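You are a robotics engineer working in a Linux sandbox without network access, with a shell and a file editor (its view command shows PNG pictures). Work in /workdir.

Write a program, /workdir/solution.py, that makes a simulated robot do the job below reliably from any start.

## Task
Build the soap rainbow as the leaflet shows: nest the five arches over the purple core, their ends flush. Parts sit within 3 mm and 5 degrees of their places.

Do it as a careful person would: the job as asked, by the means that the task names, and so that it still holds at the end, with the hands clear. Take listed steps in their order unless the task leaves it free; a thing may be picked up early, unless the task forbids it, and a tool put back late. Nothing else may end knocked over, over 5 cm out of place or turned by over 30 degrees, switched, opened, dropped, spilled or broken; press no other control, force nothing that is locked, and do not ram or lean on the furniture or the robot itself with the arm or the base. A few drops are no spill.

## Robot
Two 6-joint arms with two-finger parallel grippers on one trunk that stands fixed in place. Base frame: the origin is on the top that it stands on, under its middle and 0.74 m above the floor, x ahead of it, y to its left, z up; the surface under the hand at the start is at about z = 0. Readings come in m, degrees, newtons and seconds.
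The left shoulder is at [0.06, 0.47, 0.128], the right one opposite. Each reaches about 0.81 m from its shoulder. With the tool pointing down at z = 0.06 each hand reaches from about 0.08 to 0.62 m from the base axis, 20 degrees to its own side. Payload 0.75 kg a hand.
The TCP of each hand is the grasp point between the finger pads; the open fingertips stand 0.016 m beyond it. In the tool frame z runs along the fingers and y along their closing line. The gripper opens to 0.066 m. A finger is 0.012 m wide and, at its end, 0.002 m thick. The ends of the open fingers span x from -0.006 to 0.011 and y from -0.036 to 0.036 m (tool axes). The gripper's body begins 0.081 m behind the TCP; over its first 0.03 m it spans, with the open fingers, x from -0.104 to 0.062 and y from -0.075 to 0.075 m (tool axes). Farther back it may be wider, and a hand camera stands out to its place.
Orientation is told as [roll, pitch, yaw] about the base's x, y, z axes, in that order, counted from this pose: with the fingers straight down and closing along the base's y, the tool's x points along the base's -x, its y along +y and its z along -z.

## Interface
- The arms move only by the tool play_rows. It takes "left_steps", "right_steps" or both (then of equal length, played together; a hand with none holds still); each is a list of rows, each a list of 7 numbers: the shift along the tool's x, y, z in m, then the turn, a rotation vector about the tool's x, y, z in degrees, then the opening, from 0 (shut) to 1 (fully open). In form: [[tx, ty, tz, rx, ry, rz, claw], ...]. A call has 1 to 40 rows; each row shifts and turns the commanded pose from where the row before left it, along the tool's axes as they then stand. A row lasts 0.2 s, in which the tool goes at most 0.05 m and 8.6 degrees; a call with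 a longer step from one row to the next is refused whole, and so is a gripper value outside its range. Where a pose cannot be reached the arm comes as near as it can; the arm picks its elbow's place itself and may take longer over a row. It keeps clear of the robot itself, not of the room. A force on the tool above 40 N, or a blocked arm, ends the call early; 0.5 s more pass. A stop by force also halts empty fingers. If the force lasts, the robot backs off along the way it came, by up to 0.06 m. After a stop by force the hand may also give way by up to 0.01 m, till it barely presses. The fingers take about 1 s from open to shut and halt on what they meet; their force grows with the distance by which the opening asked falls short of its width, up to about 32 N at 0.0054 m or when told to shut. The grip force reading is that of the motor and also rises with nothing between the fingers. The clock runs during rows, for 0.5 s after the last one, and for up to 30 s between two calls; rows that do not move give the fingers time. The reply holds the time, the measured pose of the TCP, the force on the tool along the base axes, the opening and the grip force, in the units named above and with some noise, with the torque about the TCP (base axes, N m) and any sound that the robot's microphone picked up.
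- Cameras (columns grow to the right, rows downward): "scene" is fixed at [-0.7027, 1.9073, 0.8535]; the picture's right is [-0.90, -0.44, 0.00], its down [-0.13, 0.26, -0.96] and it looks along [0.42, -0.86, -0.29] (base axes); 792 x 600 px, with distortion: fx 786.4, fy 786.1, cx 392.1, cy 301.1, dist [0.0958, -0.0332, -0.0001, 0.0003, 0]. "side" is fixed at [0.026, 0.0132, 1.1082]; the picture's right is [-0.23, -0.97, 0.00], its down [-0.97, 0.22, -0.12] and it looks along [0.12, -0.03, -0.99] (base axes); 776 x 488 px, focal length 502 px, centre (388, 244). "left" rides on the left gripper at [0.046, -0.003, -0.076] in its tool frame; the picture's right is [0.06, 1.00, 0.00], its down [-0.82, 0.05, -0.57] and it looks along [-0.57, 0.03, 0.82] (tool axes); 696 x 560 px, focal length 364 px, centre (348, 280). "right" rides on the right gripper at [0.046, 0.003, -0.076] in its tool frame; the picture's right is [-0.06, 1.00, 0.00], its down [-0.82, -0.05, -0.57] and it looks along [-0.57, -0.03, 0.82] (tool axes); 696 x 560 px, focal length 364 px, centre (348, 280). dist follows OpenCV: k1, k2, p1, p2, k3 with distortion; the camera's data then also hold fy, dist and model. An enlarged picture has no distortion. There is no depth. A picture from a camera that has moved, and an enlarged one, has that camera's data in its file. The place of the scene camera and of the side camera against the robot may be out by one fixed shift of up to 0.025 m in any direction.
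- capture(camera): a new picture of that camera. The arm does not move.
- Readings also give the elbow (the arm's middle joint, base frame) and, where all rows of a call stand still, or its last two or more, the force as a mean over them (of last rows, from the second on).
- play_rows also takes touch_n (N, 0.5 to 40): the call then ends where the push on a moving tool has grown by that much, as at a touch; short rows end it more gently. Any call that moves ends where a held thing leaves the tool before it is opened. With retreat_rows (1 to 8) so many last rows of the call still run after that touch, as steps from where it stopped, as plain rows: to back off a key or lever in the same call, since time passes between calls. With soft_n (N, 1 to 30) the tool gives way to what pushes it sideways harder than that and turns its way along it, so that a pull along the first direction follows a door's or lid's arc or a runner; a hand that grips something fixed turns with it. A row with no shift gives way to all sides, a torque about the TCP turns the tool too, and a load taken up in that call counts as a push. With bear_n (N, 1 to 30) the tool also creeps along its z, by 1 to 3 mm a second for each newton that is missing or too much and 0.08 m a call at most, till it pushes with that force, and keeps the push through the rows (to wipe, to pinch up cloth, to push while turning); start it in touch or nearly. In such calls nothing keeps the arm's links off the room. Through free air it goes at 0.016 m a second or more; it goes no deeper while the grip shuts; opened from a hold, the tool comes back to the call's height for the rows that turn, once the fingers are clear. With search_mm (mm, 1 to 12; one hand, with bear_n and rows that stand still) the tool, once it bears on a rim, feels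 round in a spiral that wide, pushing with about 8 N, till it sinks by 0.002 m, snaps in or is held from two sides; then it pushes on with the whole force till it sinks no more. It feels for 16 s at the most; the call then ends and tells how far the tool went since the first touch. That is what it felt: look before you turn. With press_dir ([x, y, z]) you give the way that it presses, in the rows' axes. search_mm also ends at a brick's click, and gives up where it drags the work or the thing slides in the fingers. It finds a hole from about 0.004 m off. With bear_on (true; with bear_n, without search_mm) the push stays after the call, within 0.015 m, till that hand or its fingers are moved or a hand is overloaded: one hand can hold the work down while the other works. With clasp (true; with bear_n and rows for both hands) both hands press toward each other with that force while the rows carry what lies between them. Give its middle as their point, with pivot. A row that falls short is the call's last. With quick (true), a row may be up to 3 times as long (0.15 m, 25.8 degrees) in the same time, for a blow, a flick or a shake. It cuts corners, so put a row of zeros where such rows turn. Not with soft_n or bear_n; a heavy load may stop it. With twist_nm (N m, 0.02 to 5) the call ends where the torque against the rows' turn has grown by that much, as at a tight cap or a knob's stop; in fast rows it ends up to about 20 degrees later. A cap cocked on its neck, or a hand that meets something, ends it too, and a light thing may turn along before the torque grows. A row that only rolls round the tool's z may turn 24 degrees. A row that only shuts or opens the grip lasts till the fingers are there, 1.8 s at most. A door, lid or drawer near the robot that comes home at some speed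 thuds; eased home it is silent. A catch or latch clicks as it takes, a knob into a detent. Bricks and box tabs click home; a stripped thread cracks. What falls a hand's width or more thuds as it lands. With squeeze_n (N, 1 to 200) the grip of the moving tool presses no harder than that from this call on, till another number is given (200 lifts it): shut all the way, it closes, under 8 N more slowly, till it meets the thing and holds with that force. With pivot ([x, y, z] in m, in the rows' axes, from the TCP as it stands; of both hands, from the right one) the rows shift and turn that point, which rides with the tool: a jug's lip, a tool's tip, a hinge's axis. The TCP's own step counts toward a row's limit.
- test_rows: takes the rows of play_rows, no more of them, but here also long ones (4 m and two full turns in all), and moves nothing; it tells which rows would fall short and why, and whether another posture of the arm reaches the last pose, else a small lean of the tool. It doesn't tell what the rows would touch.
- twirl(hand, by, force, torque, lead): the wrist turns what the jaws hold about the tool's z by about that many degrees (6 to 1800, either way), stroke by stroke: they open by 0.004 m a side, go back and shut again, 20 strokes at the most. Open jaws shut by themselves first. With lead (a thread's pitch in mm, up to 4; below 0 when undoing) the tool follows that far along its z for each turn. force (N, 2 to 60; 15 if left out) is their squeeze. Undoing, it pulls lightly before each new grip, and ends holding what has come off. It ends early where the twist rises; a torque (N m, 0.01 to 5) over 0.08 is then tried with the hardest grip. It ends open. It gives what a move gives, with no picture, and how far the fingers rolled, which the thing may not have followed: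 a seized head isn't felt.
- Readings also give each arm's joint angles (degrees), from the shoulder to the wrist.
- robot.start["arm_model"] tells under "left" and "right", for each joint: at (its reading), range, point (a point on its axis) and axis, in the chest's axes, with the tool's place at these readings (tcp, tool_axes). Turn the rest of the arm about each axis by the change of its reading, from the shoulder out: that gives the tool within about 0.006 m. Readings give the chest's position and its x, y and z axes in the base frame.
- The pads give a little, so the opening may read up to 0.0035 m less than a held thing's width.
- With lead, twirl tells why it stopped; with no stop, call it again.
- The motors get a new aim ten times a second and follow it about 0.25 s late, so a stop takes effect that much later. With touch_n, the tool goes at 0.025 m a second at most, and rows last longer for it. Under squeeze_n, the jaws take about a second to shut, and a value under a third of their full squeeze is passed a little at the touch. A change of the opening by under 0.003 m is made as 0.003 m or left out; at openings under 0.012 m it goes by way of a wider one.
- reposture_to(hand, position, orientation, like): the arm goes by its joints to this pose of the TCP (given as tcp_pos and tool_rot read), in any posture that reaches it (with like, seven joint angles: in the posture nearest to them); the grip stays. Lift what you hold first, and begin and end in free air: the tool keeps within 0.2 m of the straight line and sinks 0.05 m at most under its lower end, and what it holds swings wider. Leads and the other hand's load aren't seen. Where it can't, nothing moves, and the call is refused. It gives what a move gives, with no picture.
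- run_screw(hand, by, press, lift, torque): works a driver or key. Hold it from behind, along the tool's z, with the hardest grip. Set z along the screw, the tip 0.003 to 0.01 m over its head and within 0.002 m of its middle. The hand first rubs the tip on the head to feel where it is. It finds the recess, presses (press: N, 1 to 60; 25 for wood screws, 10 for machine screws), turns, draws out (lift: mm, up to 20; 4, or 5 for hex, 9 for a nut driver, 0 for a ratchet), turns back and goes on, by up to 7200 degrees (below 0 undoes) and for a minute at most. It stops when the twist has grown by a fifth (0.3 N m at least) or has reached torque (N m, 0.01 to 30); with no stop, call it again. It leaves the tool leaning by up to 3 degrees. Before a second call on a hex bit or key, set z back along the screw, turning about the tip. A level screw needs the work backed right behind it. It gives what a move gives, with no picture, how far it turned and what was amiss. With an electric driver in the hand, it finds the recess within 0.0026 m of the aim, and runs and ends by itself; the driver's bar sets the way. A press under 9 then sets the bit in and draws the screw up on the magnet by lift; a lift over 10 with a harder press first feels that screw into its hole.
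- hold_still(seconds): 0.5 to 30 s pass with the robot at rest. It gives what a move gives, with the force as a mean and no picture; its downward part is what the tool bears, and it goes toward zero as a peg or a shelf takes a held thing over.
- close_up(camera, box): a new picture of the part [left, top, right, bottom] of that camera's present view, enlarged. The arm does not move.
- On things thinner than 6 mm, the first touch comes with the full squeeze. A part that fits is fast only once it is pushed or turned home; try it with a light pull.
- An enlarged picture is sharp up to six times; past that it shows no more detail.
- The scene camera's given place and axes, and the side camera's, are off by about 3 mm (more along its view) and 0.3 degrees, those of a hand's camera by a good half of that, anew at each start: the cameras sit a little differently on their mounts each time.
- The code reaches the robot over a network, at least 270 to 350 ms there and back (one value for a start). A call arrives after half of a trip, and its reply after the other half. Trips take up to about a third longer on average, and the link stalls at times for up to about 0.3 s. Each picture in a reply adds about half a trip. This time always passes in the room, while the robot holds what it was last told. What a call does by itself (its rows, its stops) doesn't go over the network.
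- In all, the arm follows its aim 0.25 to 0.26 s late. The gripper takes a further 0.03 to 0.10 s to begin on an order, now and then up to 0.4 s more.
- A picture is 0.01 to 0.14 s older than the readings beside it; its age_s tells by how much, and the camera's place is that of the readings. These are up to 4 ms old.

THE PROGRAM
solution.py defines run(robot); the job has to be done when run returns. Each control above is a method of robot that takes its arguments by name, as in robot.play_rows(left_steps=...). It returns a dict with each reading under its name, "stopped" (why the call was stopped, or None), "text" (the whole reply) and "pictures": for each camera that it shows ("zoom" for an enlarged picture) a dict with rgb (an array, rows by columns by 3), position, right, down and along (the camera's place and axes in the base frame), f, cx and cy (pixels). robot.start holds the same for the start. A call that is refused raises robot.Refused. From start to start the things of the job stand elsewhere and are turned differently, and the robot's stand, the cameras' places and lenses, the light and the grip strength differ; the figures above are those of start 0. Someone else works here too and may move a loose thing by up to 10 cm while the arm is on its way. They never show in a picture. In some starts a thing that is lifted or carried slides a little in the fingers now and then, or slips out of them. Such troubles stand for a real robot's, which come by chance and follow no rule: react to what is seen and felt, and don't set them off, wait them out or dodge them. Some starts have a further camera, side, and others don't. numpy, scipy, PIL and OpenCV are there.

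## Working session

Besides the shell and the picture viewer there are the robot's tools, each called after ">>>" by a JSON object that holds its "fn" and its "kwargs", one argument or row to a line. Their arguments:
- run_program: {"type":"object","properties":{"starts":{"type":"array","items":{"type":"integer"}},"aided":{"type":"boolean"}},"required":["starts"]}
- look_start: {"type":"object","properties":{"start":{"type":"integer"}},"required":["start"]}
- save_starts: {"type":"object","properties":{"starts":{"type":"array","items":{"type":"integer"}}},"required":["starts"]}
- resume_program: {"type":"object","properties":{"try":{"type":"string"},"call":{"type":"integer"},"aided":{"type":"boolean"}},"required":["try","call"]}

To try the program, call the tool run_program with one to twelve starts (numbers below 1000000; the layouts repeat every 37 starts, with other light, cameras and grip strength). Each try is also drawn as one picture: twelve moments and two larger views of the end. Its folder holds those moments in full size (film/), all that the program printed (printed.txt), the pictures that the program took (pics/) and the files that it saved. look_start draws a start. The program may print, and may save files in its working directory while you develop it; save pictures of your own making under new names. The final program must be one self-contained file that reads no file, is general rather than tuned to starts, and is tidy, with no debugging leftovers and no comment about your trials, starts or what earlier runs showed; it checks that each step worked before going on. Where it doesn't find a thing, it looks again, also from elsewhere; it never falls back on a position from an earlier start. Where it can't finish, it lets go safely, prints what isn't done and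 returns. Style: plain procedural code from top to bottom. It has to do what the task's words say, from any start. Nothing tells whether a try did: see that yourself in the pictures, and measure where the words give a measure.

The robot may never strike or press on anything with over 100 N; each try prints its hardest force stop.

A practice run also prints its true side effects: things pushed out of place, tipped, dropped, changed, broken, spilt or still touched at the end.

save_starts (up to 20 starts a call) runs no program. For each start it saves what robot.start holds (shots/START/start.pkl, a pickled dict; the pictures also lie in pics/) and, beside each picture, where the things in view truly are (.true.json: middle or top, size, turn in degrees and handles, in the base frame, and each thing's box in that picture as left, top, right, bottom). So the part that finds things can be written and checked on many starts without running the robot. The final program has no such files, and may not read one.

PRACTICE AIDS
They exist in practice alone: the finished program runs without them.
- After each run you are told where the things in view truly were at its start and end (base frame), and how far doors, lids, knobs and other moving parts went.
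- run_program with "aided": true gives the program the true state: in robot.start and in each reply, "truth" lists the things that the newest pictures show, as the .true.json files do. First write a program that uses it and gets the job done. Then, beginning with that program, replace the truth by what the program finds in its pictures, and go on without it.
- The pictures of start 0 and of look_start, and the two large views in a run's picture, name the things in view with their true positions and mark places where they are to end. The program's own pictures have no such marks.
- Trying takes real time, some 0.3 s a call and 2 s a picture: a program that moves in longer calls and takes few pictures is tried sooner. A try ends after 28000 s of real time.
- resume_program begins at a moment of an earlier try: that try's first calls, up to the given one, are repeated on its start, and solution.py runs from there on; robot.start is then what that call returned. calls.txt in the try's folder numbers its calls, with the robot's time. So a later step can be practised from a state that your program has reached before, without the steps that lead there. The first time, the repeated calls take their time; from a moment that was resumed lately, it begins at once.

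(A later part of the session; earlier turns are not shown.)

```bash
cd /workdir && sed -n 830,1216p final.py
```

```text
def choose_viewpoints(arm, world, place):
    """Three poses from which the camera sees a place from well apart."""
    maps, hand = height_maps(world), hand_points(1.0)
    leans = range(-40, 41, 10)
    poses = [backed((leaning(*angles), place), 0.12) for angles in product(leans, leans, range(-90, 270, 45))]
    poses = [pose for pose in poses if pose_cost(arm, maps, pose, hand) == 0 and pose[0][2, 2] < -0.75]
    rays = [unit(place - placed(pose, arm["mount"][1])) for pose in poses]
    yaws = [lean_of(arm["hand"], pose)[0][2] for pose in poses]
    yaw, taken, chosen = lean_of(arm["hand"], tool_pose(arm))[0][2], [], []
    for _ in range(3):
        choice = first_possible(arm, [
            {"cost": ray[2] + abs(turned - yaw) / 900 + 2 * max([ray @ other for other in taken] + [0.7]),
             "poses": [pose], "ray": ray} for pose, ray, turned in zip(poses, rays, yaws)])
        if choice is not None:
            taken.append(choice["ray"])
            chosen += choice["poses"]
    return chosen


def clear_height(arm, world, name, held, goal):
    """The height of the TCP at which the hand and its arch pass over everything on the way to a goal."""
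    heights = height_maps(world, name)[0]
    heights[heights >= NO_WAY] = 0
    load = np.vstack([hand_points(0.7), placed(held, arch_corners(name))])
    way = [tool_pose(arm)] + way_between(arm["hand"], tool_pose(arm), goal, 0.01)
    points = np.vstack([placed((axes, place * [1, 1, 0]), load) for axes, place in way])
    return (heights[cells_of(points)] - points[:, 2]).max() + 0.014


# ---------------------------------------------------------------- finding things

def park(arm):
    """Take a hand to its own side, clear of the work and of the other arm."""
    place = np.array([0.27, 0.85 * SHOULDERS[arm["hand"]][1], 0.25])
    return any(travel(arm, (DOWN, place)) for _ in range(3))


def balance_colours(arm, y):
    """Take the camera's colour cast from the bare table under the hand."""
    travel(arm, (leaning(0, 0, -90 * np.sign(y)), np.array([0.27, y, 0.27])))
    view = look(arm)
    arm["gain"] = arm["gain"] * TABLE_RGB / np.median(view["rgb"][:200, 200:500], axis=(0, 1))


def survey_views(arm, x):
    """Pictures from high up, strip by strip over the table."""
    for y, lean in SURVEY_STOPS:
        travel(arm, (leaning(lean, 0, 90), np.array([x, y, 0.27])))
        yield look(arm)


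def turn_skew(arm, correction, seen):
    """Correct the tool's orientation; a pose that was seen from the tool turns with it."""
    arm["skew"] = correction @ arm["skew"]
    tcp = tool_pose(arm)[1]
    return correction @ seen[0], tcp + correction @ (seen[1] - tcp)


def measure_mould(arm, mould):
    """Look at the mould from close by. That it is level gives the tilt of the tool's readings,
    and that it stays put while the hand moves along it gives their yaw."""
    seen = []
    for along, height in ((-0.01, 0.15), (-0.04, 0.13), (0.02, 0.13)):
        mould = facing(upright(mould, CORE_HEIGHT), mould[1] - SHOULDERS["right"])
        travel(arm, (mould[0] @ DOWN, placed(mould, np.array([along, 0, height - CORE_HEIGHT]))), 0.13)
        if not seen:
            calibrate_mount(arm, look(arm))
        view = look(arm)
        cores = [pose for _, pose in sightings(view, "purple", CORE_HEIGHT)[:1]]
        fits = [fit_mould(view, upright(guess, guess[1][2]), firmness(5, 0.01), view["fingers"], 25)
                for guess in cores + [mould]]
        mould, match = max(fits, key=lambda fit: fit[1])
        if match < 0.6:
            return None
        mould = turn_skew(arm, turn(*np.degrees(np.cross(mould[0][:, 2], [0, 0, 1]))), mould)
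        seen.append((view["tool"][1], mould[1] - view["tool"][1]))
    moved, looked_moved = seen[2][0] - seen[1][0], seen[1][1] - seen[2][1]
    yaw = np.degrees(np.arcsin(np.cross(unit(looked_moved * [1, 1, 0]), unit(moved * [1, 1, 0]))[2]))
    return facing(turn_skew(arm, turn(0, 0, np.clip(yaw, -8, 8)), mould), mould[1] - SHOULDERS["right"])


def find_mould(arm):
    """Search for the purple core, and measure the mould around it."""
    balance_colours(arm, SURVEY_STOPS[0][0])
    for x in SURVEY_LINES:
        for view in survey_views(arm, x):
            for doubt, core in sightings(view, "purple", CORE_HEIGHT)[:1]:
                if doubt < 0.009 and core[1][0] < 0.36 and wrist_room("right", (DOWN, core[1])) > 0:
                    mould = measure_mould(arm, core)
                    if mould is not None:
                        return mould
    return None


def survey(arm, world, x):
    """Find the arches that are still loose, and the front edge of the leaflets."""
    best, front = {}, np.ones(CELLS)
    for view in survey_views(arm, x):
        for sheet in paper_sheets(view):
            edge = on_level(view, sheet, 0)
            edge = edge[np.linalg.norm(edge - view["tool"][1], axis=1) < 0.45]
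            np.minimum.at(front, cells_of(edge)[1], edge[:, 0])
        for name in LAYERS[LAYERS.index(world["top"]) + 1:]:
            for doubt, pose in sightings(view, name, LEG):
                doubt += 0.004 * sum(other == name and np.linalg.norm(place - pose[1]) < 0.04
                                     for other, place in world["missed"])
                if doubt < best.get(name, (0.022,))[0] and np.linalg.norm(pose[1] - SHOULDERS["right"]) < 0.78:
                    best[name] = doubt, pose
    world["leaflet"] = cv2.erode(front[None], np.ones((1, 21)))
    world["arches"].update({name: upright(pose, LEG) for name, (_, pose) in best.items()})


def inspect(arm, world, name):
    """Look from several sides for an arch that is not as expected; forget it if it is not about there."""
    place = np.r_[world["arches"].pop(name)[1][:2], 0.03]
    views = []
    for pose in choose_viewpoints(arm, world, place):
        travel(arm, pose)
        views.append(look(arm))
    arch = any_pose(views, name, place)
    if arch is None:
        world["missed"].append((name, place))
    else:
        world["arches"][name] = grounded(name, arch)


def find_again(view, name, guess, least=0.6):
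    """The exact pose of an arch that should lie about as guessed, or None."""
    guess = levelled(guess)
    vertical = np.abs(guess[0][2]) > 0.9999
    belief = firmness(np.where(vertical, 12, [3, 1.5, 3] if vertical.any() else 7), np.where(vertical, 0.005, 0.015))
    fits = [fit_arch(view, name, guess, guess, belief, view["fingers"], reach) for reach in (12, 30)]
    patches = colour_patches(view, name)
    for patch in sorted(patches, key=cv2.contourArea)[-2:]:
        start = fit_patch(view, name, patch, guess, belief, view["fingers"])[0]
        fits.append(fit_arch(view, name, start, (guess[0], start[1]), belief, view["fingers"]))
    # The more the hand leans, the less true are its readings, and with them the height that is seen.
    rise = 0.014 + 0.022 * np.linalg.norm(view["tool"][0][:2, 2])
    fits = [(pose, match) for pose, match in fits if match > least and abs(pose[1][2] - guess[1][2]) < rise]
    return max(fits, key=lambda fit: fit[1])[0] if fits else None


def holding(arm):
    """Whether the fingers are still as far apart as when they shut on an arch."""
    return arm["claw"] == 0 and opening(arm) > max(arm["width"] - 0.004, 0.003)


def see_held(view, name, held, lifted=True):
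    """Where the held arch now sits in the tool frame, or None if it is not seen there.
    Once lifted, it may have slid along the fingers or swung about the line between their pads."""
    prior = compose(view["tool"], held)
    pads = compose(inverse(held), (np.eye(3), TIP - [0, 0, BITE - WALL / 2]))
    belief = firmness([4, 8, 4], [0.001, 0.002, 0.005], pads) if lifted else firmness([5, 1.5, 4], 0.004)
    fits = [fit_arch(view, name, prior, prior, belief, view["border"], 9)]
    if fits[0][1] < 0.75:
        for patch in sorted(colour_patches(view, name), key=cv2.contourArea)[-1:]:
            start = fit_patch(view, name, patch, prior, belief, view["fingers"])[0]
            fits += [fit_arch(view, name, start, prior, belief, view[hidden]) for hidden in ("border", "fingers")]
    pose, match = max(fits, key=lambda fit: fit[1])
    return compose(inverse(view["tool"]), pose) if match > 0.5 else None


def see_mould(view, world, name, arch):
    """Measure the mould anew by the edges that the hand and the arches leave in view."""
    hidden = paint(view["fingers"].copy(), project(view, arch, arch_corners(name)), 3)
    paint(hidden, project(view, world["mould"], arch_corners(world["top"])), 4)
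    mould, match = fit_mould(view, world["mould"], firmness([0.5, 0.5, 0.7], [0.002, 0.003, 0.0015]), hidden, 14)
    if match > 0.6:
        world["mould"] = mould
    return match > 0.6


# ---------------------------------------------------------------- handling

def let_go(arm, claw):
    """Open the fingers and draw them back along themselves."""
    set_claw(arm, claw)
    glide(arm, [backed(tool_pose(arm), 0.045)], 0.01)


def approach(arm, world, name):
    """Choose a grip and bring the open hand before it. Returns the grip and the arch as seen from there."""
    for _ in range(3):
        grip = choose_grip(arm, world, name)
        if grip is None:
            break
        arm["claw"] = grip["claw"]
        travel(arm, backed(grip["poses"][0], STAND_OFF))
        guess = world["arches"][name]
        arch = find_again(look(arm), name, guess, 0.6 if guess[0][2, 2] > 0.98 else 0.45)
        if arch is None:
            world["failed"].append(grip["poses"][0])
            break
        if arm is not world["builder"]:
            arch = turn_skew(arm, levelled(arch)[0] @ arch[0].T, arch)
        world["arches"][name] = arch[0], grounded(name, arch)[1]
        as_planned = np.linalg.norm((arch[1] - guess[1])[:2]) < 0.02 and np.linalg.norm(gap(arch, guess)[1]) < 10
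        if as_planned and wrist_room(arm["hand"], aim_for(arm, compose(arch, grip["pose"]))) > 0.006:
            return grip, arch
    return None, None


def straddle(arm, name, grip, arch):
    """Bring the open fingers to their places on the arch, by sight. Returns its pose in the tool frame."""
    if not glide(arm, [backed(compose(arch, grip["pose"]), 0.04)], 0.012):
        return None
    allowed = np.array([0.0025, 0.0025, 0.0012, 2, 3, 2.5]) * (1 if grip["use"] == "nest" else 1.5)
    for distance, slack in ((0.032, 0), (0, 1), (0, 1), (0, 1.3), (0, 1.8)):
        if not settle(arm, backed(compose(arch, grip["pose"]), distance), 0.002):
            return None
        view = look(arm)
        before, arch = arch, find_again(view, name, arch, 0.4)
        if arch is None or np.linalg.norm(arch[1] - before[1]) > 0.014:
            return None
        if np.all(np.abs(np.r_[gap(view["tool"], compose(arch, grip["pose"]))]) < slack * allowed):
            return compose(inverse(view["tool"]), arch)
    return None


def grasp(arm, name, held):
    """Shut the fingers. Returns where the arch then sits between them, or None."""
    shut = set_claw(arm, 0.0)
    arm["width"] = opening(arm)
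    return (see_held(look(arm), name, held, lifted=False) or held) if shut and holding(arm) else None


def twist_round(arm, world, name):
    """Cage the arch between the fingers, without squeezing, and turn it on the table."""
    steps = twist_of(world["arches"][name], tool_pose(arm))
    tool, arch = steps[-1]
    set_claw(arm, (np.ptp(placed(arch, arch_corners(name)) @ tool[0][:, 1]) + 0.0015) / FULL_OPENING)
    done = glide(arm, [tool for tool, _ in steps])
    world["arches"][name] = arch
    return done


def carry(arm, world, name, held, pose):
    """Lift the held arch just clear of the rest, and bring the tool to the pose."""
    axes, place = tool_pose(arm)
    height = max(clear_height(arm, world, name, held, pose), place[2])
    return glide(arm, [(axes, np.r_[place[:2], height])], 0.012) and travel(arm, pose, height) and holding(arm)


def set_aside(arm, world, name, grip, held):
    """Stand the held arch on a free spot of the table."""
    choice = choose_spot(arm, world, name, grip)
    if choice is None or not carry(arm, world, name, held, shifted(choice["poses"][0], [0, 0, 0.018])):
        return False
    held = see_held(look(arm), name, held) or held
    pose, hand = compose(choice["spot"], inverse(held)), hand_points(grip["claw"])
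    if pose_cost(arm, height_maps(world, name), shifted(pose, [0, 0, 0.01]), hand) == np.inf:
        pose = choice["poses"][0]
    lowest = min(placed(compose(pose, held), arch_corners(name))[:, 2].min(), placed(pose, hand)[:, 2].min() - 0.002)
    pose = shifted(pose, [0, 0, -lowest])
    if not (settle(arm, shifted(pose, [0, 0, 0.01]), 0.003) and shake_to(arm, shifted(pose, [0, 0, -0.002]), 1.0)):
        return False
    world["arches"][name] = choice["spot"]
    return True


def enters_pocket(name, arch, mould):
    """Whether both ends of an arch are down in the pocket, or its feet stand exactly over the opening."""
    feet = placed(compose(inverse(mould), arch), arch_corners(name).reshape(2, -1, 3)[:, [0, -1]])
    down, aside = feet[..., 2].min(axis=1).max(), np.abs(feet[..., 1]).max() - HALF_LENGTH
    return (down < RIM - 0.002 and aside < 0.002) or (down < RIM + 0.001 and aside < 0.0008)


def nest(arm, world, name, held):
    """Lower the held arch over the rainbow and ease it into the pocket, correcting by sight."""
    held = facing(held, [-1, 0, 0])
    target, presses = np.array([0, 0, RADIUS[world["top"]] + LEG + 0.008]), 0
    if not carry(arm, world, name, held, compose(shifted(world["mould"], target + [0, 0, 0.005]), inverse(held))):
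        return False
    for tried in range(18):
        pose = compose((world["mould"][0], placed(world["mould"], target)), inverse(held))
        if not (settle(arm, pose, 0.0015) if target[2] > 0 else shake_to(arm, pose)) or not holding(arm):
            return False
        view = look(arm)
        held = see_held(view, name, held)
        if held is None:
            return False
        arch = compose(view["tool"], held)
        see_mould(view, world, name, arch)
        shift, twist = gap(arch, world["mould"])
        if target[2] < 0:
            presses += 1
            if enters_pocket(name, arch, world["mould"]) or presses == 6:
                world["arches"][name] = world["mould"]
                return True
            # It rests on the rim, where the push bends the arm aside: slide it back over the opening.
            target = np.clip(target - [0.5 * shift[0], 0.8 * shift[1], 0.0005], -0.006, 0.006)
        elif target[2] > HOVER:
            target[2] = HOVER
        elif np.all(np.abs(np.r_[shift[:2], twist]) < (1 + tried / 5) * np.array([0.0015, 0.0006, 1, 3, 0.7])):
            target[2] = -0.001
    return False


def put_down(arm, world, name, held):
    """Lower an arch that is still in the hand onto whatever is under it."""
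    points = placed(compose(tool_pose(arm), held), arch_corners(name))
    drop = (points[:, 2] - height_maps(world, name)[-1][cells_of(points)]).min()
    glide(arm, [shifted(tool_pose(arm), [0, 0, -max(drop, 0)])], 0.006)


def move_arch(arm, world, name):
    """Take an arch one step on: into the mould if the grip allows, else to where a better one can be had."""
    grip, arch = approach(arm, world, name)
    if grip is None:
        return False
    held, done = straddle(arm, name, grip, arch), False
    if held is not None and grip["use"] == "twist":
        done = twist_round(arm, world, name)
    elif held is not None and (held := grasp(arm, name, held)) is not None:
        done = grip["use"] == "nest" and arm is world["builder"] and nest(arm, world, name, held)
        if not done and holding(arm):
            done = set_aside(arm, world, name, grip, held)
        if not done:
            world["arches"][name] = compose(tool_pose(arm), held)
        if not done and holding(arm):
            put_down(arm, world, name, held)
    let_go(arm, grip["claw"])
    if not done:
        world["failed"].append(grip["poses"][0])
    return done


def fetch(helper, world, name):
    """Have the left hand move an arch to where the right one can take it."""
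    if not park(world["builder"]):
        return False
    balance_colours(helper, 0.12)
    calibrate_mount(helper, look(helper))
    done = move_arch(helper, world, name)
    park(helper)
    return done


def check_seat(arm, world, name):
    """Look, with the hand clear, whether an arch sits in its place."""
    pose = backed(compose(world["mould"], end_grip(name, 0, 0, 0)["pose"]), 0.045)
    arm["claw"] = 1.0
    if opening(arm) < 0.06 or np.linalg.norm(gap(tool_pose(arm), pose)[0]) > 0.02:
        travel(arm, pose)
    view = look(arm)
    arch = find_again(view, name, world["mould"])
    if arch is None or not see_mould(view, world, name, arch):
        return False
    world["arches"][name] = arch
    shift, twist = gap(facing(arch, world["mould"][0][:, 0]), world["mould"])
    return np.all(np.abs(shift) < [0.0028, 0.0018, 0.002]) and np.all(np.abs(twist) < [2, 10, 3])


def add_layer(arm, helper, world, name):
    """Bring one arch to its place, starting over from what is seen whenever a step fails."""
    surveys = 0
    for _ in range(24):
        if name not in world["arches"]:
            survey(arm, world, SURVEY_LINES[surveys % len(SURVEY_LINES)])
            surveys += 1
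        elif np.linalg.norm(world["arches"][name][1] - world["mould"][1]) < 0.02 and check_seat(arm, world, name):
            del world["arches"][name]
            world["top"] = name
            return True
        elif not (fetch(helper, world, name) if needs_helper(helper, world, name) else move_arch(arm, world, name)):
            print("The", name, "arch is not where it should be; looking for it.")
            arm["claw"] = 1.0
            inspect(arm, world, name)
    return False


def run(robot):
    arm, helper = new_arm(robot, "right"), new_arm(robot, "left")
    if not park(helper):
        print("Not done: the left arm could not be moved out of the way.")
        return
    world = {"mould": find_mould(arm), "top": "purple", "builder": arm, "arches": {}, "missed": [], "failed": []}
    if world["mould"] is None:
        print("Not done: the mould was not found.")
    else:
        for name in LAYERS[1:]:
            if not add_layer(arm, helper, world, name):
                print("Not done:", ", ".join(LAYERS[LAYERS.index(name):]), "not nested.")
                break
        else:
            print("The rainbow is built.")
    park(arm)
```

```bash
cd /workdir && ls runs | tail -15 && ls runs/028_start101 && cat dev/f.sh && tail -30 runs/028_start101/printed.txt && tail -30 runs/028_start101/dev.txt
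```

```text
027_start29
027_start31
027_start6
028_start100
028_start101
028_start102
028_start103
028_start104
028_start105
028_start106
028_start107
028_start108
028_start109
028_start110
028_start111
calls.txt
dev.txt
film
film.png
log.pkl
pics
printed.txt
solution.py
awk -v a=$2 -v b=$3 '$1>=a && $1<=b' /workdir/runs/$1/dev.txt | grep -v 'not where\|   nest' | sed 's/\.0\b//g' | awk '{k=$0; sub(/^[0-9]+ /,"",k)} k!=p{print} {p=k}' | cut -c1-150
112 A move was cut short: stopped in row 23 (right hand): the held thing left the tool; the commanded pose is now the measured one
114 The green arch is not where it should be; looking for it.
211 A move was cut short: stopped in row 13 (right hand): the held thing left the tool; the commanded pose is now the measured one
213 The orange arch is not where it should be; looking for it.
266 A move was cut short: stopped in row 7 (right hand): the held thing left the tool; the commanded pose is now the measured one
268 The red arch is not where it should be; looking for it.
308 The rainbow is built.
254   grip red r ('nest', 0, 'lean', [0.0, 0.0, -0.0], 'd', [-0.0, -0.0, 1.0], 'close', [-0.0, -1.0, 0.0], 1.0)
256   again red ([237.0, 42.0, 27.0], 'yaw-178 up[0.0, 0.01, 1.0]') ([0.24, 0.04, 0.027], -179.0, 0)
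261   again red ([237.0, 42.0, 27.0], 'yaw-178 up[0.01, 0.01, 1.0]') ([0.24, 0.04, 0.027], -179.0, 0)
263   again red ([237.0, 43.0, 26.0], 'yaw-178 up[0.02, 0.01, 1.0]') ([0.24, 0.04, 0.027], -179.0, 0)
265   held red ([0.2, 0.5, -1.0], [-0.3, -0.4, 0.4]) 0.0445 ([0.24, 0.039, 0.027], -178.0, 0)
266 A move was cut short: stopped in row 7 (right hand): the held thing left the tool; the commanded pose is now the measured one
268 The red arch is not where it should be; looking for it.
277   any red ([239.0, 46.0, 28.0], 'yaw-3 up[-0.03, -0.0, 1.0]') ([0.238, 0.043, 0.027], 177.0, 0)
278   grip red r ('nest', 2, 'lean', [-0.0, 0.0, 177.0], 'd', [-0.0, -0.0, 1.0], 'close', [-0.0, -1.0, 0.0], 1.0)
279   grip red r ('nest', 2, 'lean', [-0.0, 0.0, 177.0], 'd', [-0.0, -0.0, 1.0], 'close', [-0.0, -1.0, 0.0], 1.0)
281   again red ([233.0, 44.0, 26.0], 'yaw-3 up[0.0, 0.0, 1.0]') ([0.238, 0.043, 0.027], 177.0, 0)
285   again red ([233.0, 44.0, 26.0], 'yaw-3 up[0.01, -0.01, 1.0]') ([0.238, 0.043, 0.027], 177.0, 0)
287   again red ([233.0, 44.0, 26.0], 'yaw-3 up[-0.01, -0.01, 1.0]') ([0.238, 0.043, 0.027], 177.0, 0)
289   held red ([1.1, -0.9, 0.1], [0.1, 0.1, 0.4]) 0.0445 ([0.238, 0.041, 0.027], 177.0, 0)
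294   held red ([0.4, -0.1, -4.5], [-0.1, -0.5, 0.1]) 0.0445 ([0.237, -0.101, 0.097], 90.0, 1)
294    nest red h 55.0 [ 1.3  1.8 49.7] [-0.3 -0.6  0.2]
296   held red ([0.1, -0.1, 0.0], [-0.1, 0.0, -0.0]) 0.0445 ([0.238, -0.102, 0.064], 90.0, 0)
296    nest red h 16.0 [-0.2  1.1 16.9] [-0.  -0.1 -0.2]
298   held red ([-0.0, 0.0, -0.1], [0.1, 0.1, -0.0]) 0.0445 ([0.237, -0.102, 0.063], 91.0, 0)
298    nest red h 16.0 [-1.3  2.  16.3] [-0.2  0.2  0.2]
300   held red ([-0.0, -0.0, -0.0], [-0.0, 0.0, -0.0]) 0.0445 ([0.238, -0.101, 0.062], 91.0, 0)
300    nest red h 16.0 [-0.2  1.5 14.9] [-0.1 -0.   0.3]
303   held red ([0.1, -0.1, 0.1], [-0.1, -0.1, -0.0]) 0.0445 ([0.238, -0.101, 0.063], 91.0, 0)
303    nest red h 16.0 [ 0.7  1.  15.8] [-0.3 -0.1  0.5]
305   held red ([0.2, 0.1, -0.1], [0.1, -0.2, -0.0]) 0.0445 ([0.238, -0.102, 0.048], 90.0, 0)
305    nest red h -1.0 [-0.4  0.8  0. ] [ 0.2 -0.3  0.3]
308   again red ([234.0, -99.0, 47.0], 'yaw91 up[0.01, 0.0, 1.0]') ([0.238, -0.102, 0.047], 90.0, 0)
308    left red [-1.4  0.7  0.4] [ 0.1 -0.8  0.2]
308 The rainbow is built.
309   cpu 45.411631106
```

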